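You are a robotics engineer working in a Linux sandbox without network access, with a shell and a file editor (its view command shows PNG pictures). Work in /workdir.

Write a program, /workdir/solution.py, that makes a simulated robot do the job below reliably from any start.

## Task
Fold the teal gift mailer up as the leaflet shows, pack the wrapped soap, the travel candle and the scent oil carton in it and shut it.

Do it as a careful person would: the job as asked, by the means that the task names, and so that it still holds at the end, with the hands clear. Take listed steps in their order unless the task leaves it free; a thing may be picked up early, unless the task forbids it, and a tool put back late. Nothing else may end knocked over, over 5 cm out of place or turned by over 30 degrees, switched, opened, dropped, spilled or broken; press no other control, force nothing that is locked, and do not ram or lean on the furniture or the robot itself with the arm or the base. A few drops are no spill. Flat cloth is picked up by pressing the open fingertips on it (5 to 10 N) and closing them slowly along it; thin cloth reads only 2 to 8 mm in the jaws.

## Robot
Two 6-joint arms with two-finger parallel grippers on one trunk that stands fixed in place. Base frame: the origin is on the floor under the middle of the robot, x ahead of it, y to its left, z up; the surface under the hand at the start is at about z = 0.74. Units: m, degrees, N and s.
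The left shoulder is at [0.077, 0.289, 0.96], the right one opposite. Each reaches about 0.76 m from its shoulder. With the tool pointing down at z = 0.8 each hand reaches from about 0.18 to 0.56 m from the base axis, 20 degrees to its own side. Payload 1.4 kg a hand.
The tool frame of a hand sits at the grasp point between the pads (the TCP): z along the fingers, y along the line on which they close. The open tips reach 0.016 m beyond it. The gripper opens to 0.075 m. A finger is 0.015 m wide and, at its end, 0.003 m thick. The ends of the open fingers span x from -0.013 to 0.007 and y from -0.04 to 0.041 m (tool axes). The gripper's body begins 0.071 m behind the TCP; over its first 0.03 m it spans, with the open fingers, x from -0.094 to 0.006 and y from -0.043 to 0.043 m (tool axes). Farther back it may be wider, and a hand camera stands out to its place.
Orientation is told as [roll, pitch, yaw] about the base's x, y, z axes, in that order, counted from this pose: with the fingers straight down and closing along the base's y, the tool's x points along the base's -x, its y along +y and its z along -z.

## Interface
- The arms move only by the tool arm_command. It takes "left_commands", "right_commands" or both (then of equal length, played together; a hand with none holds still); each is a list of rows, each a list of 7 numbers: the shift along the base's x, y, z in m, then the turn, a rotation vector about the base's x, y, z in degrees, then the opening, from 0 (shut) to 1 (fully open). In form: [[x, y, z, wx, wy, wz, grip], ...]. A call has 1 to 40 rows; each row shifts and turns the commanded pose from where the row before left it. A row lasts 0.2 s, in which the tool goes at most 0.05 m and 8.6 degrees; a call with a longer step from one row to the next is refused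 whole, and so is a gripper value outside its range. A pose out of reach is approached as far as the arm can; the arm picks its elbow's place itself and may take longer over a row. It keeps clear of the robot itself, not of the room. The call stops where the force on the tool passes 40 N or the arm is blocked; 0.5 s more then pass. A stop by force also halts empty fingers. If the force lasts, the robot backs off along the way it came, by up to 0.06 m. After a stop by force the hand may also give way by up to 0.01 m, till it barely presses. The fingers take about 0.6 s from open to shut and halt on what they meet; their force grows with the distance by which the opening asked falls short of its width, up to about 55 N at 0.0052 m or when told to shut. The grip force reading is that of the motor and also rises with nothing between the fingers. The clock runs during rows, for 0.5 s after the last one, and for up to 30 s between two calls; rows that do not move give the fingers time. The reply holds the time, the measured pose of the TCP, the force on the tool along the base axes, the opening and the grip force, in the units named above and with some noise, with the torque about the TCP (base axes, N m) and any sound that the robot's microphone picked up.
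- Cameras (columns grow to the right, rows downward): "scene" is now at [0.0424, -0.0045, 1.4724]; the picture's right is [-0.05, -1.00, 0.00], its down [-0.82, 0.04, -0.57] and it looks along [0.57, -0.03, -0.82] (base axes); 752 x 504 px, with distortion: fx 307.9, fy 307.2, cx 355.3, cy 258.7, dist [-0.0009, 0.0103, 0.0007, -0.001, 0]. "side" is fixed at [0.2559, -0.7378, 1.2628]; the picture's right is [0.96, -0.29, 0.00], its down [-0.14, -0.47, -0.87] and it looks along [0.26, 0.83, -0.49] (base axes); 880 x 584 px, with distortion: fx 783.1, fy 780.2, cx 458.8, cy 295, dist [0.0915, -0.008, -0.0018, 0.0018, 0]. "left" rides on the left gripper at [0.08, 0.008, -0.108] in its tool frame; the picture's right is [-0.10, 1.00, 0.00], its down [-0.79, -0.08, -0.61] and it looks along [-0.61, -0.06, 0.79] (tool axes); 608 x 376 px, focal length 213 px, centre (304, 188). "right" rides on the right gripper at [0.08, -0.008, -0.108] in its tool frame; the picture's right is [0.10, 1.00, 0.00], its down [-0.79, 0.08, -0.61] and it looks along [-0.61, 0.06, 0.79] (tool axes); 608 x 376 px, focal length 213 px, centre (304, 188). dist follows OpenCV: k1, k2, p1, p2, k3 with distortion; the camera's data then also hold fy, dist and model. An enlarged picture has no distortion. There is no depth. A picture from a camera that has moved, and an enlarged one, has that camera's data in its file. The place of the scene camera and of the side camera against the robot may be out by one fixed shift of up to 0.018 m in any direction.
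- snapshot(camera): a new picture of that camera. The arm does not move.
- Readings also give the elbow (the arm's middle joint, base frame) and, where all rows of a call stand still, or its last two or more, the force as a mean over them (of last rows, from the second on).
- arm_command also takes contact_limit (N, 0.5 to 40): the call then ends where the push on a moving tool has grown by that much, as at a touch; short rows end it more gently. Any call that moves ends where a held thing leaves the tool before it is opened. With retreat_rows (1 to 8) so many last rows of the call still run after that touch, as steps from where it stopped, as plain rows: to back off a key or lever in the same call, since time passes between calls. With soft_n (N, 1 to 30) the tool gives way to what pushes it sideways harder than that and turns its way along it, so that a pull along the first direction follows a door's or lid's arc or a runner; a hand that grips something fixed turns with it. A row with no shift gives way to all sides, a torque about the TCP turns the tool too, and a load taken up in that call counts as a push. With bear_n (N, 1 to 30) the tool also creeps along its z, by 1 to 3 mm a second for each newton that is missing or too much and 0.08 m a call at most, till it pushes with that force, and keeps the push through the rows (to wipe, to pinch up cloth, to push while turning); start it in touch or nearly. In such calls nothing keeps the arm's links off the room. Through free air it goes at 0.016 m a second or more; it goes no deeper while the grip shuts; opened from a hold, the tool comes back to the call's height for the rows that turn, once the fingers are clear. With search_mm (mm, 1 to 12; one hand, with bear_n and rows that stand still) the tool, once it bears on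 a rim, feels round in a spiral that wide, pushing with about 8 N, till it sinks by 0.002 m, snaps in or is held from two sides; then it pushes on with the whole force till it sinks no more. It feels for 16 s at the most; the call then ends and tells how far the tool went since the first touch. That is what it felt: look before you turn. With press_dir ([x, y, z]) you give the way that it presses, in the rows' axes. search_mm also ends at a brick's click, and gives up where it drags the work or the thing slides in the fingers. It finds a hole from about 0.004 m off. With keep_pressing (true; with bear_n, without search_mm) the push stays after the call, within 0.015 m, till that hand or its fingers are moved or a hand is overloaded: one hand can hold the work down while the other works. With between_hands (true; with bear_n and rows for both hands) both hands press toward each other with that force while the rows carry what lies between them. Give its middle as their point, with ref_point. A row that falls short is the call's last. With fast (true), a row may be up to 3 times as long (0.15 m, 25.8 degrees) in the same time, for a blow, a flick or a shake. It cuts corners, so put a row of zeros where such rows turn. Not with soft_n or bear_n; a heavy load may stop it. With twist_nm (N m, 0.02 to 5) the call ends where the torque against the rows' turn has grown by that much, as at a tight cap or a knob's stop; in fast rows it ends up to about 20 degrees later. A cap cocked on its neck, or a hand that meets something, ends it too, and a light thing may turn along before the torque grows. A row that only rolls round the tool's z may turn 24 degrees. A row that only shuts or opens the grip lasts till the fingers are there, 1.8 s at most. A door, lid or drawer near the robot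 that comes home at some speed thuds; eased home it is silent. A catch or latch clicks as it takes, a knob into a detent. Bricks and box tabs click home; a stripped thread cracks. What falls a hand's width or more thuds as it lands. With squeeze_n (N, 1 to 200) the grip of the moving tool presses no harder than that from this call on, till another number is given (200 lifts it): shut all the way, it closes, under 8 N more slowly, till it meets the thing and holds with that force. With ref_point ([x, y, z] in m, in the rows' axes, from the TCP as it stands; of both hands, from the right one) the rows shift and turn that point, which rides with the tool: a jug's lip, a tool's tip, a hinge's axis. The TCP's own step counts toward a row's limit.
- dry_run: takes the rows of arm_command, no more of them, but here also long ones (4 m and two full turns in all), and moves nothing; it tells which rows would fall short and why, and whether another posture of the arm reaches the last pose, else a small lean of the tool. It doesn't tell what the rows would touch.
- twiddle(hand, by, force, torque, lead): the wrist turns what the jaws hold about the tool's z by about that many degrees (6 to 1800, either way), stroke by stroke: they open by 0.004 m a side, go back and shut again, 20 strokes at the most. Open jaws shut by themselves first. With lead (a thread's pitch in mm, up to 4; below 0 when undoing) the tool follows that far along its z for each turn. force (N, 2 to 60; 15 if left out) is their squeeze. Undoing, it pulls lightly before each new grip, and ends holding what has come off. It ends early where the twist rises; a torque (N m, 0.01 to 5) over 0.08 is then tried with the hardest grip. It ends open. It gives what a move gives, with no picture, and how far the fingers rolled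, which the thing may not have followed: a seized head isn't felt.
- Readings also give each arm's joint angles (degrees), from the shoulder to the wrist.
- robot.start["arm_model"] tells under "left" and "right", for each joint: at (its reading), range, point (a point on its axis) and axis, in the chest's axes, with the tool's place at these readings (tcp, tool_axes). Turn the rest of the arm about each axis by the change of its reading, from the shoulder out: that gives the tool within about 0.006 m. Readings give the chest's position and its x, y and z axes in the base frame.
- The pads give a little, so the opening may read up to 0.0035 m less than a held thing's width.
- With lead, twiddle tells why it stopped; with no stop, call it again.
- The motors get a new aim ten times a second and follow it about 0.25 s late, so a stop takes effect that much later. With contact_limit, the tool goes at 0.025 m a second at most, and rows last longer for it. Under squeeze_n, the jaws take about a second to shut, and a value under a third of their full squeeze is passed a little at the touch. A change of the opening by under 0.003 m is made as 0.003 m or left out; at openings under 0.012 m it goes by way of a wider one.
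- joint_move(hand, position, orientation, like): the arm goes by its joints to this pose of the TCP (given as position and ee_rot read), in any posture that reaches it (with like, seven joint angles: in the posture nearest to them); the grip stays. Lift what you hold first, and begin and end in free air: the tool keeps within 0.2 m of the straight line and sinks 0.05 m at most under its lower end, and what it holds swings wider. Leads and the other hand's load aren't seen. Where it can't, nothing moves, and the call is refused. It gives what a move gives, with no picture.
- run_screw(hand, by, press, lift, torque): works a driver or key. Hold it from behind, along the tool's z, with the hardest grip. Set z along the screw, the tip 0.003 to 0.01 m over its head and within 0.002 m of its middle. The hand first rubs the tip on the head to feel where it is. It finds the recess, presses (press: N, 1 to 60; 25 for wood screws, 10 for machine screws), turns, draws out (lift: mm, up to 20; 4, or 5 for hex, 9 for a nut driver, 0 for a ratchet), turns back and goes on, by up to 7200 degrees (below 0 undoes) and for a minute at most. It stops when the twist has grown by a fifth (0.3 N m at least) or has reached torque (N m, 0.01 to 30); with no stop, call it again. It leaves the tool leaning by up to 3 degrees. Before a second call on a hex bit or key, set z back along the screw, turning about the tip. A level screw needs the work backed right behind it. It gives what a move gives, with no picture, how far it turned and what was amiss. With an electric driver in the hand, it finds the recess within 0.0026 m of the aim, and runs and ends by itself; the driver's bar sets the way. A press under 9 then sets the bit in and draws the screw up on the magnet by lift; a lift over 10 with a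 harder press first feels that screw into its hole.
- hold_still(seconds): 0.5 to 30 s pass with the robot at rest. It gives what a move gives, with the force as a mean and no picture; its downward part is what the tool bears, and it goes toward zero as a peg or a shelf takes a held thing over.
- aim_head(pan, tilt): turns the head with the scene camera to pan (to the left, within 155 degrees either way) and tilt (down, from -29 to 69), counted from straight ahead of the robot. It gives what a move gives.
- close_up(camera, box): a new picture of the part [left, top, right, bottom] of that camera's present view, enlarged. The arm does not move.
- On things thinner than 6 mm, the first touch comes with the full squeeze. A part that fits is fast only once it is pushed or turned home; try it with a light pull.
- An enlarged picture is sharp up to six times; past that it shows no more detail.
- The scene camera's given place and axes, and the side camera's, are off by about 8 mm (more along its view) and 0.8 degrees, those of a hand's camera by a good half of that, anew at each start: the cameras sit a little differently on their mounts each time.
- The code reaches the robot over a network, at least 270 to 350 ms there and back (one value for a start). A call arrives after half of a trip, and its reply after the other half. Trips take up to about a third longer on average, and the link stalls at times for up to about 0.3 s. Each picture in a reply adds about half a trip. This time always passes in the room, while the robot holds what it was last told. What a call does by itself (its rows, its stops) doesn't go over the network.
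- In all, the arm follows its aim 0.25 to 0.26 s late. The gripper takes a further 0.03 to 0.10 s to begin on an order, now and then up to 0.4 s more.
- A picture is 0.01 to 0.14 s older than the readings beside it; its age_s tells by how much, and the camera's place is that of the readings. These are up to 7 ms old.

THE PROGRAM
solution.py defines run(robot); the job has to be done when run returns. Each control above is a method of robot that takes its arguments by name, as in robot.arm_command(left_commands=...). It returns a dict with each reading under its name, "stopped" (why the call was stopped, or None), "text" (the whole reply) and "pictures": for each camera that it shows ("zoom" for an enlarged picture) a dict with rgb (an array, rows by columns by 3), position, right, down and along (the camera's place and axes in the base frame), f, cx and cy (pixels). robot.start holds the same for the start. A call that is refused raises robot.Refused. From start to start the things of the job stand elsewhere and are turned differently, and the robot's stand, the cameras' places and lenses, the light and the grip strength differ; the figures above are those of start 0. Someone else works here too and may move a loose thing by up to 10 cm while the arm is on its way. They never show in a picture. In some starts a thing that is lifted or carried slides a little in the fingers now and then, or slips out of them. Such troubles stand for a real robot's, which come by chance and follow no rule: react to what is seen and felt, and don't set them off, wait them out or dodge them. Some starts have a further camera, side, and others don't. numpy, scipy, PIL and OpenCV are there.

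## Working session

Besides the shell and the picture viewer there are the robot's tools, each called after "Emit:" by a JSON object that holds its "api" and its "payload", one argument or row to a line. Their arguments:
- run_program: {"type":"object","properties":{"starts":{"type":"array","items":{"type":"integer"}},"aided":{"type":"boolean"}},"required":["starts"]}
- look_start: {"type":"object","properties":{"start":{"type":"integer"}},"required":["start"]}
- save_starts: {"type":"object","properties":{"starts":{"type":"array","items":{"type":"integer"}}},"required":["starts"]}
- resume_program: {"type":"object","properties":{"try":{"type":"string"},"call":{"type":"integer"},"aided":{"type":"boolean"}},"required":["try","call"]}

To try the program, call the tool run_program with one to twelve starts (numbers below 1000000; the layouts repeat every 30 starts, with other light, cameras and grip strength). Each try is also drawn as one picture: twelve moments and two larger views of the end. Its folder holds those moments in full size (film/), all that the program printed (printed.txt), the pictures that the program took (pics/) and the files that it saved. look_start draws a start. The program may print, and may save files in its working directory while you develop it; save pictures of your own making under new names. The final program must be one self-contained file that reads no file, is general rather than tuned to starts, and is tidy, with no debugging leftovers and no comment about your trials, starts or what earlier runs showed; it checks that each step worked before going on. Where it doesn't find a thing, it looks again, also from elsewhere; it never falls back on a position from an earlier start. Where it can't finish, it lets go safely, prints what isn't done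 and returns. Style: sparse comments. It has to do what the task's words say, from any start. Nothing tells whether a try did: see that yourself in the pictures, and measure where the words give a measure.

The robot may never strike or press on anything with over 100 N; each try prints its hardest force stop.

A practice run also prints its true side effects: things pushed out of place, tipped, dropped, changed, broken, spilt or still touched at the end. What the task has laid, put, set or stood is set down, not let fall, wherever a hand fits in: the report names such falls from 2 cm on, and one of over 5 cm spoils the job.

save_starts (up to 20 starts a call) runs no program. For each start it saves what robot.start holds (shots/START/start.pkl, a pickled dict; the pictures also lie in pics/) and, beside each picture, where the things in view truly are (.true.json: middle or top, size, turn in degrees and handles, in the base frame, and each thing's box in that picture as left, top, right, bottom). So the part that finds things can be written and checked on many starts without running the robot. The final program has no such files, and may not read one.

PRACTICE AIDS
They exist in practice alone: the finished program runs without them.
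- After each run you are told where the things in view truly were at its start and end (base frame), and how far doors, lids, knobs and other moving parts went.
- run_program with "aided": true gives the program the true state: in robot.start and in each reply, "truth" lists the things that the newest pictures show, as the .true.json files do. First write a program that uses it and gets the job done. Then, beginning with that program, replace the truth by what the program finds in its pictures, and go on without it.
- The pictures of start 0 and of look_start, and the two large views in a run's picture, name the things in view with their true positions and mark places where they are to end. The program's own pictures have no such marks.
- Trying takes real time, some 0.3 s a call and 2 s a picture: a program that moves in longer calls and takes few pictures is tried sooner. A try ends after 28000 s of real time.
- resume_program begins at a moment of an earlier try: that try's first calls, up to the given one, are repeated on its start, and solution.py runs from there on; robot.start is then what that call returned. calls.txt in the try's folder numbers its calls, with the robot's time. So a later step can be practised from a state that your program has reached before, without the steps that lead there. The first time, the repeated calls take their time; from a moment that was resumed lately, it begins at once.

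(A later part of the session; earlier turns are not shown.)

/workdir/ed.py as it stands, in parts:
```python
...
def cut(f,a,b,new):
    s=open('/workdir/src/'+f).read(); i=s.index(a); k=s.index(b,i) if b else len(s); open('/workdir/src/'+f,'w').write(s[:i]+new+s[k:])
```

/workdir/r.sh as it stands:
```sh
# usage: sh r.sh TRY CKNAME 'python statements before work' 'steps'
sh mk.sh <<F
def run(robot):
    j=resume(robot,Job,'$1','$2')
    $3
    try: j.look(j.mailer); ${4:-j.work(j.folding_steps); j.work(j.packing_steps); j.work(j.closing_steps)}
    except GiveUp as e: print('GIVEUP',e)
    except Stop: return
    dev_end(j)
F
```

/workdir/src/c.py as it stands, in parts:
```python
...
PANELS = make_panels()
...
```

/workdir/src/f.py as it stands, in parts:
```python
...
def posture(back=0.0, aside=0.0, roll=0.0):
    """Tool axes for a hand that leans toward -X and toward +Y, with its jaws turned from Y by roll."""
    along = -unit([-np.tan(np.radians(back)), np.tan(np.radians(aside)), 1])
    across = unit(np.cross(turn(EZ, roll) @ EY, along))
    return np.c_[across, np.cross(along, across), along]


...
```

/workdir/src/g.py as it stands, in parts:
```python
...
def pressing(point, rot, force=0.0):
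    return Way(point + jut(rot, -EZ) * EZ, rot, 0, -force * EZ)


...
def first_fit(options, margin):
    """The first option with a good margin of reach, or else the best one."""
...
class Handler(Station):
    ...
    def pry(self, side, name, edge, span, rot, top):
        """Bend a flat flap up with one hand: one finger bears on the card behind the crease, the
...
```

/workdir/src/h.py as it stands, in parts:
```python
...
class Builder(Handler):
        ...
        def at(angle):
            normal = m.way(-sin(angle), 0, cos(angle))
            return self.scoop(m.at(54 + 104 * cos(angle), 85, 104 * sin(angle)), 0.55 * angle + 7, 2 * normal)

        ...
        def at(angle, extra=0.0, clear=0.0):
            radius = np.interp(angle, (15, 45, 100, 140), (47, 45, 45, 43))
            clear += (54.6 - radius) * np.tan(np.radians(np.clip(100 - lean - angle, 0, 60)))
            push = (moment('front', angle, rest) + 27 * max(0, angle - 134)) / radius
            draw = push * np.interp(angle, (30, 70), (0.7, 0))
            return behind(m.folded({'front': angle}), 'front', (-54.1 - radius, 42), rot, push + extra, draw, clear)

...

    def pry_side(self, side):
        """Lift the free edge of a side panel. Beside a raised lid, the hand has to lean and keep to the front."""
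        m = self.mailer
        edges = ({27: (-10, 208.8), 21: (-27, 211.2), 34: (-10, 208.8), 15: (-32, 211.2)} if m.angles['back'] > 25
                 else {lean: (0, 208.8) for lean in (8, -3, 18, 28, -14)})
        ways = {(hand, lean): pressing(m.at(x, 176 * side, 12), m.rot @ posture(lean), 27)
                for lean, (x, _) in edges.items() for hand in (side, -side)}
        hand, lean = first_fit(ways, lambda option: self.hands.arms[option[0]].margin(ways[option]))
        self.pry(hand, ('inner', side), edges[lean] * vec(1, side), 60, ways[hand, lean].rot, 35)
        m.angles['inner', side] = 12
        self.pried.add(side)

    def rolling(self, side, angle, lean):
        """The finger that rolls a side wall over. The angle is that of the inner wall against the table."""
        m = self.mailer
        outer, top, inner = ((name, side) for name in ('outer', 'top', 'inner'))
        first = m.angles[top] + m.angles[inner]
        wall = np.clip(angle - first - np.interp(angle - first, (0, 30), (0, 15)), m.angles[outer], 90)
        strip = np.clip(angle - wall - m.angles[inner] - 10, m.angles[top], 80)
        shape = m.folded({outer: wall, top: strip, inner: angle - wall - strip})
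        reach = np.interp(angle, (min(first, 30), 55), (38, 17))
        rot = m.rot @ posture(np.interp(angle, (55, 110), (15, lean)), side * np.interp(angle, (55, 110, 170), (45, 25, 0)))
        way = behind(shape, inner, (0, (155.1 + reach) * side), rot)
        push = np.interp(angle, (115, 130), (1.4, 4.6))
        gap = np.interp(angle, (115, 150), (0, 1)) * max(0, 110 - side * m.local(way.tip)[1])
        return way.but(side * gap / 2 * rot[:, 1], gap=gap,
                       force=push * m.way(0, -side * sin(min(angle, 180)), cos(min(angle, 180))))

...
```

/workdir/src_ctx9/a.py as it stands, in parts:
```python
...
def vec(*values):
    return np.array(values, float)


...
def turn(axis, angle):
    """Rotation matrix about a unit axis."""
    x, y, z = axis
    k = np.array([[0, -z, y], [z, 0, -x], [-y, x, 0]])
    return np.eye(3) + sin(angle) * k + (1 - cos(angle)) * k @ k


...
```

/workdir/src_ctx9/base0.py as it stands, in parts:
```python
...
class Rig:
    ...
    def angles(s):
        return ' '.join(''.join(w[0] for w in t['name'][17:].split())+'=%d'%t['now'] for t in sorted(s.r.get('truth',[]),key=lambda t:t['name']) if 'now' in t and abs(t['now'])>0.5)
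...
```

```bash
cd /workdir && cat src/i.py src/j.py
```

```text
# ---------------------------------------------------------------- packing

BOARD = 9.0


# Ranges of View.tint.
AMBER = (-0.2, 0.3, -3), (0.7, 4, 0.3)
WHITE = (-0.25, -0.42, 0), (-0.05, -0.17, 0.9)
SAGE = (-0.36, -0.28, -0.3), (-0.165, -0.05, 0.6)
PINK = (-0.05, -0.42, -0.4), (0.25, -0.16, 0.6)


class Good:
    """One of the goods: its size and colour, the grip it can take, its place in the box, and where it is now."""

    def __init__(self, name, size, colour, squeeze, slot, leans, label=None):
        self.name, self.size, self.colour = name, vec(*size), colour
        self.squeeze, self.slot, self.leans, self.label = squeeze, slot, leans, label
        self.round = size[0] == size[1]
        self.foot, self.heading, self.doubted = None, 0.0, None

    def __repr__(self):
        return self.name

    def points(self, along, across, height=0.0):
        """A grid of points on the good, in shares of its size."""
        return np.array([self.foot + turn(EZ, self.heading) @ (self.size * [x, y, height]) for x in along for y in across])

    def find(self, view, mailer):
        """Take the good's place from its label or its top in a picture; False if neither shows."""
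        return (self.label and self.find_face(view, mailer, WHITE, self.label, self.label)
                or self.find_face(view, mailer, self.colour, *self.size[:2]))

    def find_face(self, view, mailer, colour, length, width):
        tint = view.tint()
        mask = cv2.morphologyEx(cv2.inRange(tint, *colour), cv2.MORPH_OPEN, np.ones((2, 2)))

        def measured(patch, floor=TABLE + BOARD):
            outline = view.onto(view.rays(patch[:, 0] - 0.5), floor + self.size[2])[:, :2].astype('float32')
            middle, (a, b), angle = cv2.minAreaRect(outline)
            hollow = max(0, 0.6 - cv2.contourArea(outline) / (a * b + 1))
            misfit = abs(min(a, b) - width) + 0.3 * abs(max(a, b) - length) + 50 * hollow
            return misfit, vec(*middle, floor), angle + 90 * (a < b)

        patches = cv2.findContours(mask, cv2.RETR_EXTERNAL, cv2.CHAIN_APPROX_NONE)[0]
        patch = min(patches, key=lambda p: measured(p)[0], default=None)
        if patch is None or measured(patch)[0] > 3 + width / 6:
            return False
        _, self.foot, self.heading = measured(patch)
        around = view.project(self.points((-0.7, 0, 0.7), (-1, -0.8, 0.8, 1)))
        if (abs(mailer.local(self.foot)[:2]) < (54, 90)).all():
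            _, self.foot, self.heading = measured(patch, TABLE + CARD)
        elif np.mean((sample(tint[..., 0], around) > -0.08) & (sample(tint[..., 1], around) > -0.14)) > 0.7:
            _, self.foot, self.heading = measured(patch, TABLE)
        return True

    def shows_in(self, view):
        """Whether both flanks of the good are where they should be, as the hand over it sees them."""
        low, high = self.colour
        mask = cv2.inRange(view.tint(), (*low[:2], low[2] - 0.15), high) > 0
        flanks = [self.points(np.linspace(-0.25, 0.25, 9), side * np.linspace(0.15, 0.35, 5), not self.round) for side in SIDES]
        return all(sample(mask, view.project(flank), 0).mean() > 0.25 for flank in flanks)

    def grasp(self, foot, heading, lean, tilt=0.0):
        """Jaws round the good, leaning back along its length and tilted across it."""
        rot = turn(EZ, heading) @ turn(EX, tilt) @ posture(lean)
        low = 4 + jut(rot, -EZ) + abs(rot[2, 1]) * self.size[1] / 2
        return Way(foot + turn(EZ, heading) @ vec(4 if self.round else -2, 0, low), rot)


def make_goods():
    return [Good('travel candle', (50, 50, 24), AMBER, 15, (17, 11.5), (39,), label=30),
            Good('wrapped soap', (72, 48, 21), SAGE, 15, (-5, -44), (31, 36)),
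            Good('scent oil carton', (70, 24, 24), PINK, 7, (-5, 55), (31, 36))]


class Packer(Builder):
    def __init__(self, robot):
        super().__init__(robot)
        self.goods = make_goods()

    def packed(self, good):
        return good.foot is not None and (abs(self.mailer.local(good.foot)[:2]) < (45, 80)).all()

    def find_goods(self):
        """Look for the goods on the board's side of the table, then in the box, farther afield and from the hand."""
        def region(xs, ys):
            return self.enlarge([vec(x, y, TABLE) for x in xs for y in ys], 0)

        views = (lambda: region((270, 740), (-400, self.mailer.place[1] + 90)), lambda: self.last_look,
                 lambda: region((150, 850), (-650, 0)), lambda: region((150, 850), (-100, 600)),
                 lambda: self.hand_view(RIGHT))
        missing = self.goods
        for take in views:
            view = take()
            missing = [good for good in missing if not good.find(view, self.mailer)]
            dev_found(self, view, missing)  # dev
            if not missing:
                return
        raise GiveUp(f'the {missing[0].name} is not to be seen')

    def best_grasp(self, good, foot, options):
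        """Of these headings, leans and tilts, the one that takes the good at this place, and its margin."""
        arm, card = self.hands.arms[RIGHT], self.mailer.surface()

        def margin(option):
            way = good.grasp(foot, *option)
            return min(arm.margin(way, card), arm.margin(way.but(50 * EZ), card))

        best = first_fit(options, margin)
        return best, margin(best)

    def bearing(self, good):
        out = good.foot - self.hands.arms[RIGHT].points[0]
        return np.degrees(np.arctan2(out[1], out[0]))

    def any_heading(self, good):
        return [(self.bearing(good) + swing, lean, 0) for lean in good.leans for swing in (0, 30, -30, 60, -60, 90, -90)]

    def own_heading(self, good, leans, tilts=(0,)):
        return [(wrap(good.heading, 180) + flip, lean, tilt) for tilt in tilts for lean in leans for flip in (0, 180)]

    def detour(self, start, end):
        """How far out to the right the hand goes between two poses, so that its camera passes the lid."""
        arm, card = self.hands.arms[RIGHT], self.mailer.surface()

        def margin(shift):
            return min(arm.margin(Way(*between((start.tip, start.rot), (end.tip, end.rot), k)).but(shift), card)
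                       for k in np.linspace(0, 1, 7))

        return first_fit([self.mailer.way(0, -out, 0) for out in (0, 30, 60, 90, 120)], margin)

    def pull_nearer(self, good):
        """Draw a good that is too far off to be grasped toward the robot, by its far top edge."""
        heading = self.bearing(good)
        if not good.round:
            heading += wrap(good.heading + 90 - heading, 180)
        along = turn(EZ, heading) @ EX
        options = self.any_heading(good) if good.round else self.own_heading(good, good.leans)
        distance = first_fit(range(30, 160, 20), lambda d: self.best_grasp(good, good.foot - d * along, options)[1] - 3)

        def ways(option):
            depth, lean = option
            rot, beyond = turn(EZ, heading) @ posture(lean), (depth * sin(lean) + 9) / cos(lean)
            hook = Way(good.foot + (good.size[1] / 2 + beyond + 5) * along + (good.size[2] - depth) * EZ, rot, good.size[0] / 2)
            return [hook.but(-(depth + 18) / cos(lean) * rot[:, 2]), hook, hook.but(-(distance + 6) * along)]

        above, hook, end = ways(self.easiest(RIGHT, [(d, lean) for d in (14, 11) for lean in (25, 33, 40, 46, 51)], ways))
        say('   pull', distance, heading)  # dev
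        self.travel(RIGHT, above, height=60)
        self.hands.move({RIGHT: [hook, hook, end, end.but(8 * along), end.but(8 * along + 50 * EZ)]}, step=10)

    def make_reachable(self, good):
        """Turn a good that lies awkwardly with a more upright hand, or else draw it nearer."""
        (wanted, _, _), then = self.best_grasp(good, good.foot, self.any_heading(good))
        (heading, lean, _), now = self.best_grasp(good, good.foot, self.own_heading(good, (20, 8, -4, -12)))
        turned = good.grasp(good.foot, heading + wrap(wanted - heading, 180), lean)
        if min(then, now, self.hands.arms[RIGHT].margin(turned, self.mailer.surface())) < 3:
            return self.pull_nearer(good)
        way = good.grasp(good.foot, heading, lean)
        say('   turn', heading, wanted, lean, now, then)  # dev
        self.pick(good, way)
        self.hands.move({RIGHT: [way.but(12 * EZ), turned.but(12 * EZ)]}, step=12)
        self.set_down(good, [turned], 60 * EZ)

    def holds(self, good):
        return abs(self.hands.gap(RIGHT) - good.size[1] + 1) < 5

    def pick(self, good, way, aside=0.0):
        hands = self.hands
        way = way.but(gap=min(FULL_GAP, good.size[1] + 30))
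        self.travel(RIGHT, way.but(50 * EZ + aside), height=90)
        hands.move({RIGHT: way.but(50 * EZ)}, step=25, rest=1)
        seen_twice = good.doubted is not None and np.linalg.norm(good.doubted - good.foot) < 4
        dev_hand(self, good)  # dev
        if not seen_twice and not good.shows_in(self.hand_view(RIGHT)):
            good.doubted = good.foot
            raise Halted(f'the {good.name} has moved')
        hands.move({RIGHT: way}, step=12, rest=1)
        hands.move({RIGHT: way.but(gap=0)}, squeeze_n=good.squeeze, rest=8)
        say('  gripped', hands.gap(RIGHT), hands.state['right_finger_force'], way.tip - hands.tip(RIGHT))  # dev
        if not self.holds(good):
            raise Halted(f'the {good.name} is not in the jaws')
        hands.carrying = True

    def set_down(self, good, path, away):
        hands, gap = self.hands, good.size[1] + 6
        hands.move({RIGHT: path + [path[-1].but(force=-1.5 * EZ)]}, step=8, rest=2)
        tr(self, f'set {hands.gap(RIGHT):.1f} {self.mailer.local(path[-1].tip)}', RIGHT)  # dev
        hands.carrying = False
        hands.move({RIGHT: path[-1].but(gap=gap)}, rest=3)
        hands.move({RIGHT: [path[-1].but(shift, gap=gap) for shift in (25 * EZ, away)]}, step=15, squeeze_n=200)

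    def pack(self, good):
        m, hands = self.mailer, self.hands
        options = self.any_heading(good) if good.round else self.own_heading(good, good.leans, (0, 5, -5, 9, -9))
        grasp, margin = self.best_grasp(good, good.foot, options)
        if margin < 3:
            return self.make_reachable(good)
        way, good.heading = good.grasp(good.foot, *grasp), grasp[0]
        tilt = 0 if good.round else 9 * np.sign(good.slot[1])
        goal = self.easiest(RIGHT, [good.grasp(m.at(*good.slot, CARD), m.place[2], lean, tilt) for lean in good.leans],
                            lambda w: [w, w.but(68 * EZ)])
        inward = m.way(-5, -0.8 * tilt, 0)
        beside = goal.but(m.way(-25, -175 - good.slot[1], 42))
        aside = self.detour(way.but(36 * EZ), beside)
        carry = [way.but(36 * EZ), way.but(36 * EZ + aside), beside.but(aside), beside]
        self.pick(good, way, aside)
        try:
            hands.move({RIGHT: carry}, step=22)
            self.confirm()
            hands.move({RIGHT: [beside.but(26 * EZ), goal.but(68 * EZ + inward)]}, step=22, rest=2)
            hands.trim(RIGHT)
            if not self.holds(good):
                raise Halted(f'the {good.name} has slipped')
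            self.set_down(good, [goal.but(32 * EZ + inward), goal.but(28 * EZ), goal], m.way(-15, 0, 80))
        except Halted:
            if hands.carrying and self.holds(good):
                here = Way(*hands.pose(RIGHT))
                back = [here.but((goal.tip[2] + 70 - here.tip[2]) * EZ), beside.but(26 * EZ)]
                hands.move({RIGHT: back + carry[::-1]}, step=22)
                self.set_down(good, [way], 60 * EZ)
                hands.move({RIGHT: way.but(60 * EZ + aside, gap=hands.gaps[RIGHT])})
            raise

# ---------------------------------------------------------------- shutting

# How the hand stands (swing toward the robot, rise over the table) at each angle of a wing.
WING_STROKE = [(0, 32, 32), (35, 55, 34), (62, 70, 33), (90, 62, 32), (120, 55, 30), (160, 55, 28)]
# The angles of lid and tuck flap on their way into the box.
TUCKING = [(8, 82), (16, 98), (27, 107), (38, 112), (49, 115), (58, 116), (66, 114)]


class Closer(Packer):
    catching = ()  # the wings that may have kept the lid from going down
    lid_down = False  # a fingertip has felt the lid lie on the box

    def steady_box(self, side):
        """A fingertip bears on the narrow top of a side wall, out of the lid's way."""
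        m, hands, spot = self.mailer, self.hands, vec(-12, 90 * side, 57)
        way = pressing(m.at(*spot), self.stance(side, [(back, 30 * side) for back in (28, 36)], spot[:2], 18, 57))
        self.travel(side, way.but(10 * EZ))
        aim = way
        for _ in range(5):
            hands.move({side: [aim.but(6 * EZ), aim.but(-3 * EZ)]}, step=6, rest=1)
            off = (hands.tip(side) - way.tip) @ m.way(0, 1, 0)
            tr(self, f'landed {off:.1f}', side)  # dev
            if abs(off) < 2:
                break
            aim = aim.but(m.way(0, -0.8 * off, 0))
        hands.move({side: [aim.but(force=-force * EZ) for force in (6, 11, 16)]}, rest=1)
        tr(self, 'bearing', side)  # dev
        if hands.tip(side)[2] < way.tip[2] - 7:
            raise Halted('the finger is not on the wall')

    def at_wing(self, side, angle, rest, clear=0.0):
        """A finger behind a wing: at first its side takes the wing's edge, later its tip pushes on."""
        name, (angles, *leans) = ('wing', side), np.array(WING_STROKE).T
        toward, rise = (np.interp(angle, angles, lean) for lean in leans)
        m, overlap = self.mailer, np.interp(angle, (0, 70, 120, 160), (11, 8, 9, 12))
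        shape = m.folded({name: angle, 'lid': m.angles['lid'] + np.interp(angle, (0, 70, 100, 160), (0, 2, 0, -8))})
        return behind(shape, name, (160, (128.3 - overlap) * side), m.rot @ slant(side, toward, rise),
                      moment(name, angle, rest) / np.interp(angle, (50, 75, 130), (48, 35, 45)), 0,
                      clear + overlap * np.tan(np.radians(max(0, toward - angle))))

    def fold_wing(self, side, peak=178):
        m, rest = self.mailer, self.mailer.angles['wing', side]
        self.steady_box(-side)
        start = self.at_wing(side, rest - 8, rest, clear=10)
        self.travel(side, start.but(m.way(0, 55 * side, 25)), height=130)
        self.hands.move({side: start}, step=20)
        if self.follow(side, [self.at_wing(side, a, rest) for a in np.arange(peak, rest + 5, -20)[::-1]], 2.5) > 16:
            raise Halted('the wing does not go round')
        tr(self, 'peak', side, -side, fresh=True)  # dev
        ways = [self.at_wing(side, angle, 100, clear) for angle, clear in ((150, 0), (125, 0), (100, 3), (80, 10))]
        self.hands.move({side: ways + [ways[-1].but(m.way(-20, 70 * side, 30))]}, step=10)
        self.withdraw(-side)
        m.angles['wing', side], self.catching = 97, [s for s in self.catching if s != side]

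    def best_hand(self, asides, ways):
        """The hand, and its lean to its own side, that get through ways(lean) most easily."""
        return max(((side, side * aside) for side in SIDES for aside in asides),
                   key=lambda option: min(*map(self.hands.arms[option[0]].margin, ways(option[1])), 20 - abs(option[1]) / 6))

    def on_tuck(self, lid, angle, aside, gap=0.0, push=0.0):
        """Jaws astride the tuck flap, come from its free edge."""
        m, side = self.mailer, np.sign(aside)
        axes, shift = m.folded({'lid': lid, 'tuck': angle}).frames()['tuck']
        rot = axes @ turn(EY, 90) @ posture(0, aside, -90 * side)
        return Way(axes @ vec(226.3, 25 * side, CARD / 2) + shift, rot, gap,
                   m.way((push + moment('lid', -lid, 0)) / 104, 0, 0), m.way(0, -push, 0))

    def fold_tuck(self, peak=112, back=-28):
        """Crease the tuck flap, bending the lid back as far as the wrist needs it."""
        m, hands, lid, rest = self.mailer, self.hands, self.mailer.angles['lid'], self.mailer.angles['tuck']
        side, aside = self.best_hand((30, 42, 54), lambda a: [self.on_tuck(lid, rest, a), self.on_tuck(back, peak, a, push=160)])
        after = max(rest, rest_after(peak))
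        self.steady_box(-side)
        around = self.on_tuck(lid, rest, aside, gap=60)
        self.travel(side, around.but(m.way(0, 85 * side, 5)), height=150)
        hands.move({side: around}, step=15)
        hands.move({side: self.on_tuck(lid, rest, aside)}, squeeze_n=30, rest=5)
        tr(self, f'astride {hands.gap(side):.1f}', side, -side, fresh=True)  # dev
        if not 1 < hands.gap(side) < 6:
            raise Halted('the tuck flap is not in the jaws')
        for b, a in np.linspace((lid, rest), (back, peak), 6)[1:]:
            hands.move({side: self.on_tuck(b, a, aside, push=moment('tuck', a, rest))}, step=12)
        tr(self, f'tuck {hands.gap(side):.1f}', side, fresh=True)  # dev
        hands.move({side: [self.on_tuck(b, a, aside, push=moment('tuck', a, after))
                           for b, a in np.linspace((back, peak), (-14, after), 4)]}, step=12)
        around = self.on_tuck(-14, after, aside, gap=40)
        hands.move({side: [around] * 3 + [around.but(m.way(0, 100 * side, 5))]}, step=15, squeeze_n=200)
        self.withdraw(-side)
        m.angles.update(lid=-10, tuck=after)

    def over_corner(self, lid, tuck, rest, aside):
        """One fingertip on the tuck flap and the other on the lid."""
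        m = self.mailer
        shape, rot = m.folded({'lid': lid, 'tuck': tuck}), m.rot @ posture(8, aside, -90 * np.sign(aside))
        reach = np.interp(lid, (50, 72), (35, 22))
        front = behind(shape, 'tuck', (212.3 + reach, 0), rot, moment('tuck', tuck, rest) / reach)
        across, (axes, shift) = rot[:, 1] * np.sign(rot[:, 1] @ m.way(1, 0, 0)), shape.frames()['lid']
        lever = front.tip - axes @ vec(108.7, 0, 0) - shift
        gap = (lever @ axes[:, 2] + jut(rot, axes[:, 2])) / -(across @ axes[:, 2])
        gap = min(58, gap) + np.interp(tuck, (82, 107), (16, 0))
        lacking = moment('lid', lid, 0) + np.cross(lever, front.force) @ axes[:, 1]
        return front.but(across * gap / 2, gap=gap,
                         force=front.force + max(0, lacking) / ((lever + gap * across) @ axes[:, 0]) * axes[:, 2])

    def on_lid(self, side, lid, force=0.0):
        m = self.mailer
        rot = self.stance(side, [(back, 30 * side) for back in (10, 20, 30)], (-26, 60 * side), 12, 57)
        return behind(m.folded({'lid': lid}), 'lid', (189, 60 * side), rot, force)

    def press_home(self, side):
        self.hands.move({side: [self.on_lid(side, 91, force) for force in (6, 10, 14)]}, step=8, rest=1)
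        tr(self, f'pressed {self.hands.tip(side)[2] - self.on_lid(side, 91).tip[2]:.1f}', side, fresh=True)  # dev
        self.lid_down = self.hands.tip(side)[2] < self.on_lid(side, 86).tip[2]
        self.withdraw(side)
        self.mailer.angles.update(lid=90, tuck=88)

    def tuck_in(self):
        """Bring the lid down with the tuck flap bent in, so that it passes inside the front wall."""
        m, hands, first, rest = self.mailer, self.hands, self.mailer.angles['lid'], min(self.mailer.angles['tuck'], 70)
        side, aside = self.best_hand((36, 45), lambda a: [self.over_corner(*step, rest, a) for step in TUCKING[::2]])
        say('   tuck_in', side, aside)  # dev
        self.steady_box(-side)
        start = self.over_corner(first, rest, rest, aside).but(force=0 * EZ)
        self.travel(side, start.but(15 * EZ), height=200)
        ways = [self.over_corner(max(lid, min(first, 52)), tuck, rest, aside) for lid, tuck in TUCKING]
        if self.follow(side, ways, 3.5) > 16:
            self.catching = SIDES
            raise Halted('the lid does not go down')
        # The other hand takes over, as the finger on the tuck flap is now in the lid's way.
        self.lift_off(-side, height=65)
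        hands.move({-side: [self.on_lid(-side, 48), self.on_lid(-side, 62), self.on_lid(-side, 72, 3)]}, step=12, rest=1)
        tr(self, 'taken over', side, -side, fresh=True)  # dev
        free = Way(*hands.pose(side), FULL_GAP).but(m.way(-8, 0, 0))
        hands.move({side: [free, free.but(-70 * free.rot[:, 2])]}, step=15)
        tr(self, 'let go', side, -side, fresh=True)  # dev
        self.press_home(-side)

    def press_lid(self):
        self.travel(LEFT, self.on_lid(LEFT, self.mailer.angles['lid'] - 15), height=130)
        self.press_home(LEFT)

    def look_at_lid(self):
        """From above, a shut lid has the outline of a half open one, so the right hand looks at it from aside."""
        m = self.mailer
        poses = [m.rot @ slant(RIGHT, toward, rise) for rise in (26, 34) for toward in (35, 20, 50)]
        self.travel(RIGHT, self.easiest(RIGHT, [Way(m.at(0, 0, 60) - rot @ vec(-20, 0, 210), rot, FULL_GAP)
                                                for rot in poses], lambda way: [way]), height=150)
        view = self.hand_view(RIGHT)
        self.park(RIGHT)
        dev_keep(self, view, m, m, ['lid', 'tuck'])  # dev
        m.angles['lid'], m.angles['tuck'] = read_lid(m, view)
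        say('  lid', m.angles['lid'], m.angles['tuck'])  # dev
```

```bash
cd /workdir && cat src/k.py src/dev.py; cat t20.py mock.py
```

```text
# ---------------------------------------------------------------- the job

# Places that suit the arms: y, then x and heading.
FOLDING_PLACES = [(90, 413, 5), (150, 415, 7), (200, 408, 11), (240, 397, 14), (280, 388, 18)]
LAST_WALL_PLACES = [(90, 424, 2), (200, 424, 5)]
PACKING_PLACES = [(40, 415, 0), (200, 420, 4)]


class Job(Closer):
    def folding_steps(self):
        m, angles = self.mailer, self.mailer.angles
        for side in (RIGHT, LEFT):
            if self.tabs[side] == 1:
                yield 2, None, self.seat_side, side
        if all(self.tabs.values()):
            return
        places = LAST_WALL_PLACES if self.tabs[RIGHT] else FOLDING_PLACES
        if self.route(places, 16):
            yield 4, None, self.slide, places, 16
        for side in SIDES:
            if not self.tabs[side] and m.rolled(side) < (6 if side in self.pried else 22):
                yield 6, 'a side wall does not come up', self.pry_side, side
        if angles['front'] < (17 if angles['back'] < 25 else 13):
            yield 5, 'the front wall does not come up', self.pry_front
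        if angles['back'] < 25:
            yield 4, 'the back wall does not come up', self.raise_back
        for name, fold in (('front', self.fold_front), ('back', self.fold_back)):
            if angles[name] < 68:
                yield 4, f'the {name} wall does not stay up', fold
        for side in (RIGHT, LEFT):
            if self.tabs[side]:
                continue
            if m.rolled(side) > 250:
                yield 3, 'a side wall does not lock', self.seat_side, side
            least = min(angles['front ear', side], angles['back ear', side])
            if least < 82 and angles['outer', side] < 20:
                yield (2, None, self.fold_ears, side) if least > 70 else (5, 'an ear does not stay in', self.fold_ears, side)
            if min(angles['front'], angles['back']) < 81 and side == RIGHT:
                yield 2, None, self.square_walls
            yield 5, 'a side wall does not lock', self.roll_side, side

    def packing_steps(self):
        if self.route(PACKING_PLACES, 45):
            yield 2, None, self.slide, PACKING_PLACES, 45
        self.find_goods()
        shoulder = self.hands.arms[RIGHT].points[0]
        for good in sorted(self.goods, key=lambda g: (not g.round, np.linalg.norm(g.foot - shoulder))):
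            if not self.packed(good):
                yield 7, f'the {good.name} is not in the box', self.pack, good

    def closing_steps(self):
        angles = self.mailer.angles
        if angles['lid'] > 20:
            self.look_at_lid()
        if angles['lid'] < 28:
            if angles['lid'] < 12 and self.route(PACKING_PLACES, 45, slack=5):
                yield 3, None, self.slide, PACKING_PLACES, 45
            if angles['tuck'] < 44:
                yield 3, None, self.fold_tuck
            for side in (RIGHT, LEFT):
                if angles['wing', side] < 86 or side in self.catching:
                    yield 5, 'a wing does not stay in' if angles['wing', side] < 75 else None, self.fold_wing, side
        if angles['lid'] < 68:
            yield 5, 'the lid does not shut', self.tuck_in
        if angles['lid'] < 80 or not self.lid_down:
            yield 3, 'the lid does not stay shut', self.press_lid

    def slide(self, ideal, room):
        route = self.route(ideal, room)
        say('   route', route[0], route[-1], len(route))  # dev
        if self.mailer.rolled(RIGHT) > 250:
            self.slide_box(route)
        else:
            self.slide_blank(route)

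    def work(self, steps):
        """Do the first step that is wanted and has tries left, look, and go on till none is wanted.
        A step is its number of tries, what is wrong if they fail (None if it can be left), and what to call."""
        tries = Counter()
        for _ in range(80):
            before, self.untouched = self.mailer.folded({}), True
            try:
                for most, fault, action, *args in steps():
                    key = action.__name__, repr(args)
                    if tries[key] < most:
                        break
                    if fault:
                        raise GiveUp(fault)
                else:
                    return
                tries[key] += 1
                dev_step(self, key, tries[key])  # dev
                action(*args)
                self.park(*SIDES)
            except Halted as why:
                say('   HALTED', why)  # dev
                self.get_clear()
            self.look(before)
        raise GiveUp('the work does not get on')


def run(robot):
    robot = Counted(robot)  # dev
    job = Job(robot)
    left = [('folded', job.folding_steps), ('packed', job.packing_steps), ('shut', job.closing_steps)]
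    try:
        job.calibrate()
        job.look(job.mailer)
        while left:
            job.work(left[0][1])
            left.pop(0)
        print('The mailer is folded, packed and shut.')
    except (GiveUp, robot.Refused) as why:
        job.get_clear()
        print(f"Not done: the mailer is not {', not '.join(name for name, _ in left)} ({why}).")
    dev_end(job)  # dev
# ======== dev harness
import pickle, os, glob, time
np.set_printoptions(suppress=True, precision=1, linewidth=220)
def say(*a): print(*[round(float(x),1) if isinstance(x,(float,np.floating)) else x for x in a])
class Counted:
    def __init__(s,robot,n=0): s._r=robot; s.start=robot.start; s.Refused=robot.Refused; s.n=n; s.truth={t['name']:t for t in robot.start.get('truth',[])}; s.clock=0; s.last={}
    def __getattr__(s,k):
        f=getattr(s._r,k)
        def g(**kw):
            s.n+=1; r=f(**kw); s.clock=r.get('clock',s.clock); s.last=r
            s.truth.update({t['name']:t for t in r.get('truth',[])})
            odd=[f'{a}: {v}'[:200] for a,v in r.items() if a not in ('stopped','text','clock','chest position','chest axes','head pan, tilt','truth','pictures') and not a.startswith(('left_','right_')) and 'joints allow' not in a and 'stops so far' not in a and not a.startswith('stopped')]
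            pass
            if (odd or r.get('stopped')) and k not in('dry_run','snapshot','close_up'): print('  !',s.n,k,r.get('stopped'),odd)
            return r
        return g
def plain(o): return {k:v for k,v in vars(o).items() if k not in('robot','hands','arms','scene','mailer','rgb','teal','card','colours','table','goods','last_look')}
def ck(j,name):
    st={k:v for k,v in j.hands.state.items() if k!='pictures'}
    pickle.dump(dict(n=j.robot.n,job=plain(j),hands={**plain(j.hands),'state':st,'goals':{s:vars(w) for s,w in j.hands.goals.items()}},arms={s:plain(a) for s,a in j.hands.arms.items()},scene=plain(j.scene),mailer=plain(j.mailer),table=plain(j.table),goods=[plain(g) for g in getattr(j,'goods',[])],truth=j.robot.truth),open(f'ck_{name}.pkl','wb'))
    print(f'== {name} call {j.robot.n} t={j.robot.clock:.0f}')
def new(cls,d): o=cls.__new__(cls); vars(o).update(d); return o
def resume(robot,cls,tr,name):
    d=pickle.load(open(f'/workdir/runs/{tr}/ck_{name}.pkl','rb')); r=Counted(robot,d['n']); r.truth={**d['truth'],**r.truth}
    j=new(cls,d['job']); j.robot=r; j.hands=new(Hands,d['hands']); j.hands.robot=r; vars(j.hands).setdefault('goals',{}); j.hands.arms={s:new(Arm,a) for s,a in d['arms'].items()}
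    for a in j.hands.arms.values(): a.limits=np.maximum(a.range.T+[[2],[-2]],vec(-180,-180,STRAIGHT_ELBOW,-180,-180,-180))
    j.hands.goals={s:new(Way,w) for s,w in j.hands.goals.items()}
    vars(j).setdefault('tabs',{1:0,-1:0}); vars(j).setdefault('pried',set()); j.scene=new(View,d['scene']); j.mailer=new(Mailer,d['mailer'])
    if 'table' in d: j.table=new(Table,d['table'])
    if d.get('goods'): j.goods=[new(Good,g) for g in d['goods']]
    return j
TN={'front':'front wall','back':'back wall','lid':'lid','tuck':'tuck flap'}
for _s in SIDES:
    for _a,_b in (('front ear','front ear'),('back ear','back ear'),('outer','outer wall'),('top','wall top'),('inner','inner wall'),('wing','lid wing')): TN[_a,_s]=NAME[_s]+' '+_b
def short(n): return n if isinstance(n,str) else NAME[n[1]][0].upper()+''.join(w[:2] for w in n[0].split())
def true_angles(j): return {k:j.robot.truth['teal gift mailer '+v]['now'] for k,v in TN.items() if 'teal gift mailer '+v in j.robot.truth}
def true_place(j):
    m=j.robot.truth['teal gift mailer']; return vec(1e3*m['centre'][0],1e3*m['centre'][1],m['yaw']+90)
def fmt(a): return ' '.join(f'{short(k)}={v:.0f}' for k,v in a.items() if abs(v)>1.6)
from scipy.spatial import cKDTree
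def hand_cloud(gap):
    P=[]
    for s in np.r_[0:30:3,30:82:5]:
        x0=np.interp(s,[0,47,70],[-8,-48,-94]); y1=np.interp(s,[0,26,69],[2.2,7,24.5])
        for x in np.linspace(x0,6.5,max(3,int((6.5-x0)/5))):
            for y in (0,y1): P+=[(x,gap/2+y,16-s),(x,-gap/2-y,16-s)]
    for s in (81,98,115):
        for x in np.linspace(-97,7,12):
            for y in np.linspace(-43,43,10): P.append((x,y,16-s))
    for s in range(115,270,12):
        for a in range(0,360,20): P.append((-44+(30 if s<210 else 42)*cos(a),(30 if s<210 else 42)*sin(a),16-s))
    for k in np.linspace(0,1,8): P+=[(7+70*k,y,16-112-25*k) for y in(-10,10)]
    for x in (72,92,112):
        for y in(-24,0,24):
            for s in(120,140,160): P.append((x,y,16-s))
    return np.array(P)-TIP
def cloud(w): return hand_cloud(w.gap)@w.rot.T+w.tip
def hand_gap(a,b): return cKDTree(cloud(a)).query(cloud(b))[0].min()
def panel_gaps(w,m,below=8,smin=0):
    C=cloud(w); C=C[-(C-w.tip)@w.rot[:,2]>=smin]; out={}
    for n,(R,t) in m.frames().items():
        p=PANELS[n]; L=(C-t)@R; d=np.hypot(np.maximum((L[:,:2]@p.normals.T-p.limits).max(1),0),np.maximum(abs(L[:,2]-CARD/2)-CARD/2,0))
        if d.min()<below: out[short(n)]=(round(float(d.min()),1),int(-(C[d.argmin()]-w.tip)@w.rot[:,2]))
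    return out
def now(j,s): return Way(*j.hands.pose(s),j.hands.gap(s))
VERBOSE=[1]; SHOWN={}
def news(j):
    a=true_angles(j); out={k:v for k,v in a.items() if abs(v-SHOWN.get(k,0))>0.8}; SHOWN.update(out)
    return ' '.join(f'{short(k)}={v:.0f}' for k,v in out.items())
def tr(j,tag,*sides,fresh=False):
    if not VERBOSE[0]: return
    m=j.mailer; h=j.hands; hg=hand_gap(*[Way(*h.told[s],h.gaps[s]) for s in SIDES])
    if fresh and j.robot.truth: j.picture_of(m)
    print(' ',tag,' '.join(f'{NAME[s][0]}:{m.local(h.tip(s)).round()} F{h.force(s)@m.rot}' for s in sides),'|',news(j),'|',true_place(j) if j.robot.truth and fresh else '',f'HANDS {hg:.0f}' if hg<40 else '')
def trace(j,tag,side,way):
    if VERBOSE[0]>1: tr(j,f'{tag} lag {(way.tip-j.hands.tip(side))@j.mailer.rot}',side,fresh=VERBOSE[0]>2)
def true_good(j,g):
    t=j.robot.truth[g.name]; off=j.offset
    g.foot=vec(1e3*t['centre'][0]+off[0],1e3*t['centre'][1]+off[1],1e3*t['foot_top_z'][0]); g.heading=t['yaw']+off[2]
STOP=[None]; CHEAT=[0]
class Stop(Exception): pass
def dev_step(j,key,n):
    name=key[0]+''.join(c for c in key[1][:24] if c.isalpha() or c=='-')[:8]+str(n)
    if name==STOP[0]: ck(j,name); raise Stop()
    ck(j,name)
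def fresh_angles(j):
    seen={t['name'] for t in j.robot.last.get('truth',[])}
    return {k:v for k,v in true_angles(j).items() if 'teal gift mailer '+TN[k] in seen}
def dev_keep(j,view,m,before,creases):
    d=dict(view=plain(view),rgb=view.rgb.astype('uint8'),place=m.place.copy(),prior=dict(m.angles),before=dict(before.angles),creases=creases)
    if j.robot.truth: d.update(true=true_angles(j),fresh=list(fresh_angles(j)),true_place=true_place(j))
    pickle.dump(d,open(f'look_{j.robot.n:03d}.pkl','wb'))
SEEN={}
def dev_seen(j,m,view,share,count):
    ch={k:v for k,v in m.angles.items() if abs(v-SEEN.get(k,0))>2.5}; SEEN.update(ch)
    out=f'  look {j.robot.n} {m.place} {share:.2f}/{count} '+' '.join(f'{short(k)}={v:.0f}' for k,v in ch.items())
    if j.robot.truth:
        ta=fresh_angles(j); bad={k:v for k,v in ta.items() if abs(v-m.angles[k])>3}
        out+=f' | off {m.place-true_place(j)} '+' '.join(f'{short(k)} {m.angles[k]:.0f}!={v:.0f}' for k,v in bad.items())
        if CHEAT[0]: m.angles.update({k:v for k,v in ta.items() if abs(v-m.angles[k])>CHEAT[0]})
    print(out)
def skeleton(j,s,w):
    a=j.hands.arms[s]; q=a.aim(w)[0]; _,_,J,P=a.true(q); ax=J[3:].T
    seg=[(P[2]+30*EZ,P[3]),(P[3]-25*ax[3],P[3]+25*ax[3]),(P[3],P[4]),(P[4]-40*ax[4],P[4]+25*ax[4]),(P[5],w.tip+w.rot@vec(-42,0,-125))]
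    return np.vstack([np.linspace(p,r,10) for p,r in seg])
def arm_gap(j,wl,wr):
    A,B=skeleton(j,LEFT,wl),skeleton(j,RIGHT,wr); D=np.linalg.norm(A[:,None]-B[None],axis=2)-76; i,k=np.unravel_index(D.argmin(),D.shape)
    x=min(cKDTree(A).query(cloud(wr))[0].min(),cKDTree(B).query(cloud(wl))[0].min())-38
    return f'{D.min():.0f}({i/10:.1f},{k/10:.1f})/{x:.0f}/{hand_gap(wl,wr):.0f}'
def wrist_gaps(j,s,w,m,below=20):
    C=skeleton(j,s,w)[10:40]; out={}
    for n,(R,t) in m.frames().items():
        p=PANELS[n]; L=(C-t)@R; d=np.hypot(np.maximum((L[:,:2]@p.normals.T-p.limits).max(1),0),abs(L[:,2]))-38
        if d.min()<below: out['w'+short(n)]=round(float(d.min()))
    return out
def goods_truth(j): return {n:t for n,t in j.robot.truth.items() if 'mailer ' not in n}
def dev_found(j,v,missing):
    pickle.dump(dict(view=plain(v),rgb=v.rgb.astype('uint8'),truth=goods_truth(j),place=j.mailer.place),open(f'goods_{j.robot.n:03d}.pkl','wb'))
    out=[]
    for g in j.goods:
        if g in missing: out.append('MISSING'); continue
        t=j.robot.truth.get(g.name); o=f'{j.mailer.local(g.foot).round()}/{wrap(g.heading-j.mailer.place[2],180):.0f}'
        if t:
            tm=Mailer(true_place(j)); o+=f" err{(j.mailer.local(g.foot)-tm.local(vec(*(1e3*np.array(t['centre'][:2])),1e3*t['foot_top_z'][0]))).round()}"+(f" TILT{t['tilt']}" if t['tilt']>3 else '')
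        out.append(o)
    print('  goods',*out)
def dev_hand(j,g):
    v=j.hand_view(RIGHT)
    pickle.dump(dict(view=plain(v),rgb=v.rgb.astype('uint8'),truth=goods_truth(j),good=plain(g)),open(f'hand_{j.robot.n:03d}.pkl','wb'))
def dev_film(j):
    try: j.robot.snapshot(camera='side')
    except Exception as e: pass

def dev_end(j):
    if j.mailer is not None: ck(j,'end')
    if j.robot.truth: print('END',fmt(true_angles(j)))
from mock import *
for p in ((413,90,5),(415,150,7),(408,200,11),(397,240,14),(388,280,18),(436,130,6),(390,90,0)):
    j=mock(p); m=j.mailer; out=[]
    for s in SIDES:
        do(j,'pry'+str(s),j.pry_side,s); w=j.hands.log[-1]; out.append((w[1],round(np.degrees(np.arcsin(w[2].rot[:,2]@m.way(1,0,0))))))
    print(p,out,{k:round(v[0]) for k,v in worst(j).items()})
for p in ((400,56,1),(410,85,0),(428,183,1)):
    j=mock(p,{**BOX,('wing',1):96,('wing',-1):96,'tuck':56,'lid':-5}); do(j,'in',j.tuck_in); do(j,'pr',j.press_lid); g=(999,)
    for tag,k,w,o in j.hands.log:
        wl,wr=(w,o) if k==1 else (o,w); d=hand_gap(wl,wr)
        if d<g[0]: g=(round(d),arm_gap(j,wl,wr),j.mailer.local(wl.tip),j.mailer.local(wr.tip))
    print(p,worst(j),g)
from off import *
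class MockHands(Hands):
    g=8.8
    def __init__(s,robot): super().__init__(robot); s.log=[]; s.at={k:Way((250,k*440,920),DOWN) for k in SIDES}; s.tag=''
    def move(s,paths,step=35,rest=0,**o):
        paths={k:p if isinstance(p,list) else [p] for k,p in paths.items()}
        for i in range(max(map(len,paths.values()))):
            for k,p in paths.items():
                s.at[k]=p[min(i,len(p)-1)]; s.gaps[k]=s.at[k].gap
            for k in paths: s.log.append((s.tag,k,s.at[k],s.at[-k]))
    def pose(s,k): return s.at[k].tip,s.at[k].rot
    def gap(s,k): return s.g
    def trim(s,k): pass
    def stiffness(s,k): return np.eye(3)*1e-3
    def tip(s,k): return s.at[k].tip+1e-3
    def force(s,k): return np.zeros(3)
import off
off.VERBOSE[0]=0; off.say=lambda *a:None; off.Station.confirm=lambda j:None
def mock(place,state={}):
    j=job(place); j.hands=MockHands(j.robot); j.mailer.angles.update(state); return j
def worst(j):
    out={}
    for i,(tag,k,w,_) in enumerate(j.hands.log):
        g=j.hands.arms[k].margin(w)
        if g<out.get(tag,(99,))[0]: out[tag]=(g,k,j.mailer.local(w.tip).round().astype(int).tolist())
    return out
def do(j,tag,f,*a):
    j.hands.tag=tag; f(*a); j.hands.tag='park'; j.hands.at={k:j.home(k) for k in SIDES}
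def make_box(j):
    m=j.mailer
    m.angles['front']=8; do(j,'pryF',j.pry_front); m.angles['front']=22
    do(j,'raise',j.raise_back); do(j,'front',j.fold_front); do(j,'back',j.fold_back)
    do(j,'earR',j.fold_ears,RIGHT,80); do(j,'earL',j.fold_ears,LEFT,80); do(j,'square',j.square_walls)
    for s in (RIGHT,LEFT): do(j,'pry'+NAME[s][0],j.pry_side,s); do(j,'roll'+NAME[s][0],j.roll_side,s)
BOX={'front':88,'back':88,**{(e,s):90 for e in('front ear','back ear','outer') for s in SIDES},**{('top',s):80 for s in SIDES},**{('inner',s):100 for s in SIDES}}
def shut(j):
    for s in SIDES: do(j,'wing'+NAME[s][0],j.fold_wing,s)
    do(j,'tuck',j.fold_tuck); do(j,'close',j.tuck_in)
```

```bash
cd /workdir && cat ed.py && python3 t20.py && cat off.py | head -40
```

```text
def sub(f,a,b,n=1):
    s=open('/workdir/src/'+f).read(); assert s.count(a)>=1,(f,a); open('/workdir/src/'+f,'w').write(s.replace(a,b) if n==0 else s.replace(a,b,n))
def cut(f,a,b,new):
    s=open('/workdir/src/'+f).read(); i=s.index(a); k=s.index(b,i) if b else len(s); open('/workdir/src/'+f,'w').write(s[:i]+new+s[k:])
(413, 90, 5) [(1, 8), (-1, 8)] {'pry1': 21, 'pry-1': 14}
(415, 150, 7) [(1, 8), (-1, 8)] {'pry1': 21, 'pry-1': -8}
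(408, 200, 11) [(1, 8), (-1, 8)] {'pry1': 21, 'pry-1': -16}
(397, 240, 14) [(1, 8), (1, 8)] {'pry1': 20, 'pry-1': 21}
(388, 280, 18) [(1, 8), (1, 8)] {'pry1': 12, 'pry-1': 21}
(436, 130, 6) [(1, 8), (-1, 8)] {'pry1': 21, 'pry-1': -7}
(390, 90, 0) [(1, 8), (-1, 8)] {'pry1': 21, 'pry-1': 17}
(400, 56, 1) {'in': (np.float64(12.143911995962739), -1, [-12, -90, 60]), 'pr': (np.float64(20.572167344962764), 1, [-143, 407, 180])} (31, '88(3.9,3.0)/55/31', array([-12.4,   1.9,  78.4]), array([-17.9, -60. ,  87.7]))
(410, 85, 0) {'in': (np.float64(15.759568803666212), -1, [-12, -90, 60]), 'pr': (np.float64(20.572167344962764), 1, [-160, 375, 180])} (31, '88(3.9,3.0)/55/31', array([-12.4,   1.9,  78.4]), array([-17.9, -60. ,  87.7]))
(428, 183, 1) {'in': (np.float64(16.056228304959774), 1, [-173, 260, 200]), 'pr': (np.float64(20.572167344962764), 1, [-173, 280, 180])} (31, '90(4.9,4.9)/55/31', array([-12.4,   1.9,  78.4]), array([-17.9, -60. ,  87.7]))
import glob
for f in sorted(glob.glob('/workdir/src/?.py'))+['/workdir/src/dev.py']: exec(open(f).read())
class R0: pass
def job(place=(403,180,7),start=0,cls=None):
    r=R0(); r.start=pickle.load(open(f'/workdir/shots/{start}/start.pkl','rb')); r.truth={}
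    j=(cls or Job)(r); j.mailer=Mailer(place); return j
def low(w): return round(cloud(w)[-(cloud(w)-w.tip)@w.rot[:,2]>20][:,2].min()-TABLE)
PL=((406,188,8),(430,240,5),(400,280,5),(400,90,5))
def depth(w,m,name,sign=1):
    R,t=m.frames()[name]; p=PANELS[name]; L=(cloud(w)-t)@R; ins=(L[:,:2]@p.normals.T-p.limits).max(1)<0
    z=L[ins,2] if sign>0 else CARD-L[ins,2]
    z=z[z<40]
    return round(float(z.max())) if len(z) else -99
def review(j,side,fn,angles,state,name,places=PL,below=6):
    """fn(m,angle)->(mailer, Way)"""
    for a in angles:
        mg=[]
        for p in places:
            j.mailer=Mailer(p).folded(state); mm,w=fn(j.mailer,a); mg.append(round(j.hands.arms[side].margin(w)))
        g=panel_gaps(w,mm,below,12); g.pop(short(name),None)
        print(f'   {a}: {mg} low {low(w)} in {depth(w,mm,name)}',g)
def search(j,sides,fn,angles,state,backs,asides,rolls,places=PL,top=4,ignore=()):
    """fn(m,side,angle,rot)->(mailer,name,Way)"""
    for a in angles:
        res=[]
        for b in backs:
            for s in asides:
                for r in rolls:
                    side=sides[0]; m=Mailer(places[0]).folded(state); mm,name,w=fn(m,side,a,m.rot@posture(b,side*s,side*r))
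                    g=panel_gaps(w,mm,20,14); [g.pop(short(n),None) for n in (name,*ignore)]
                    cl=min([v[0] for v in g.values()]+[20,low(w)]); d=depth(w,mm,name)
                    if cl<1 or d>14: continue
                    mg=99
                    for side in sides:
                        for p in places:
                            if mg<0: break
                            m=Mailer(p).folded(state); w=fn(m,side,a,m.rot@posture(b,side*s,side*r))[2]; mg=min(mg,j.hands.arms[side].margin(w))
                    res.append((round(min(mg/1.5,cl,16-d)),(b,s,r),round(mg),round(cl),d))
        res.sort(key=lambda t:-t[0]); print(a,res[:top])
```

```bash
cd /workdir && cp -r src src_ctx10 && python3 - <<'E'
from ed import *
cut('h.py','    def pry_side(self, side):','    def rolling(','''    def pry_side(self, side, top=35):
        """Lift the free edge of a side panel. Beside a raised lid, the hand has to lean and keep to the front."""
        m, name = self.mailer, ('inner', side)
        edges = ({27: (-10, 208.8), 21: (-27, 211.2), 34: (-10, 208.8), 15: (-32, 211.2)} if m.angles['back'] > 25
                 else {lean: (0, 208.8) for lean in (8, -3, 18, 28, -14)})

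        def margin(option):
            hand, lean = option
            return min(self.hands.arms[hand].margin(pressing(
                m.at(edges[lean][0], y * side, z), m.rot @ turn(PANELS[name].axis, rock) @ posture(lean), 27))
                for y, z, rock in ((178, 9, 0), (174, 20, top)))

        hand, lean = first_fit([(hand, lean) for lean in edges for hand in (side, -side)], margin)
        self.pry(hand, name, edges[lean] * vec(1, side), 60, m.rot @ posture(lean), top)
        m.angles[name] = 12
        self.pried.add(side)

''')
E
python3 t20.py | head -7; sh r.sh 063_start8 tuck_in1 "VERBOSE[0]=3"
```

```text
(413, 90, 5) [(1, 8), (-1, 8)] {'pry1': 21, 'pry-1': 14}
(415, 150, 7) [(1, 8), (1, 8)] {'pry1': 21, 'pry-1': 2}
(408, 200, 11) [(1, 8), (1, 8)] {'pry1': 21, 'pry-1': 19}
(397, 240, 14) [(1, 8), (1, 8)] {'pry1': 20, 'pry-1': 21}
(388, 280, 18) [(1, 8), (1, 8)] {'pry1': 12, 'pry-1': 21}
(436, 130, 6) [(1, 8), (-1, 18)] {'pry1': 21, 'pry-1': 10}
(390, 90, 0) [(1, 8), (-1, 8)] {'pry1': 21, 'pry-1': 17}
built
```

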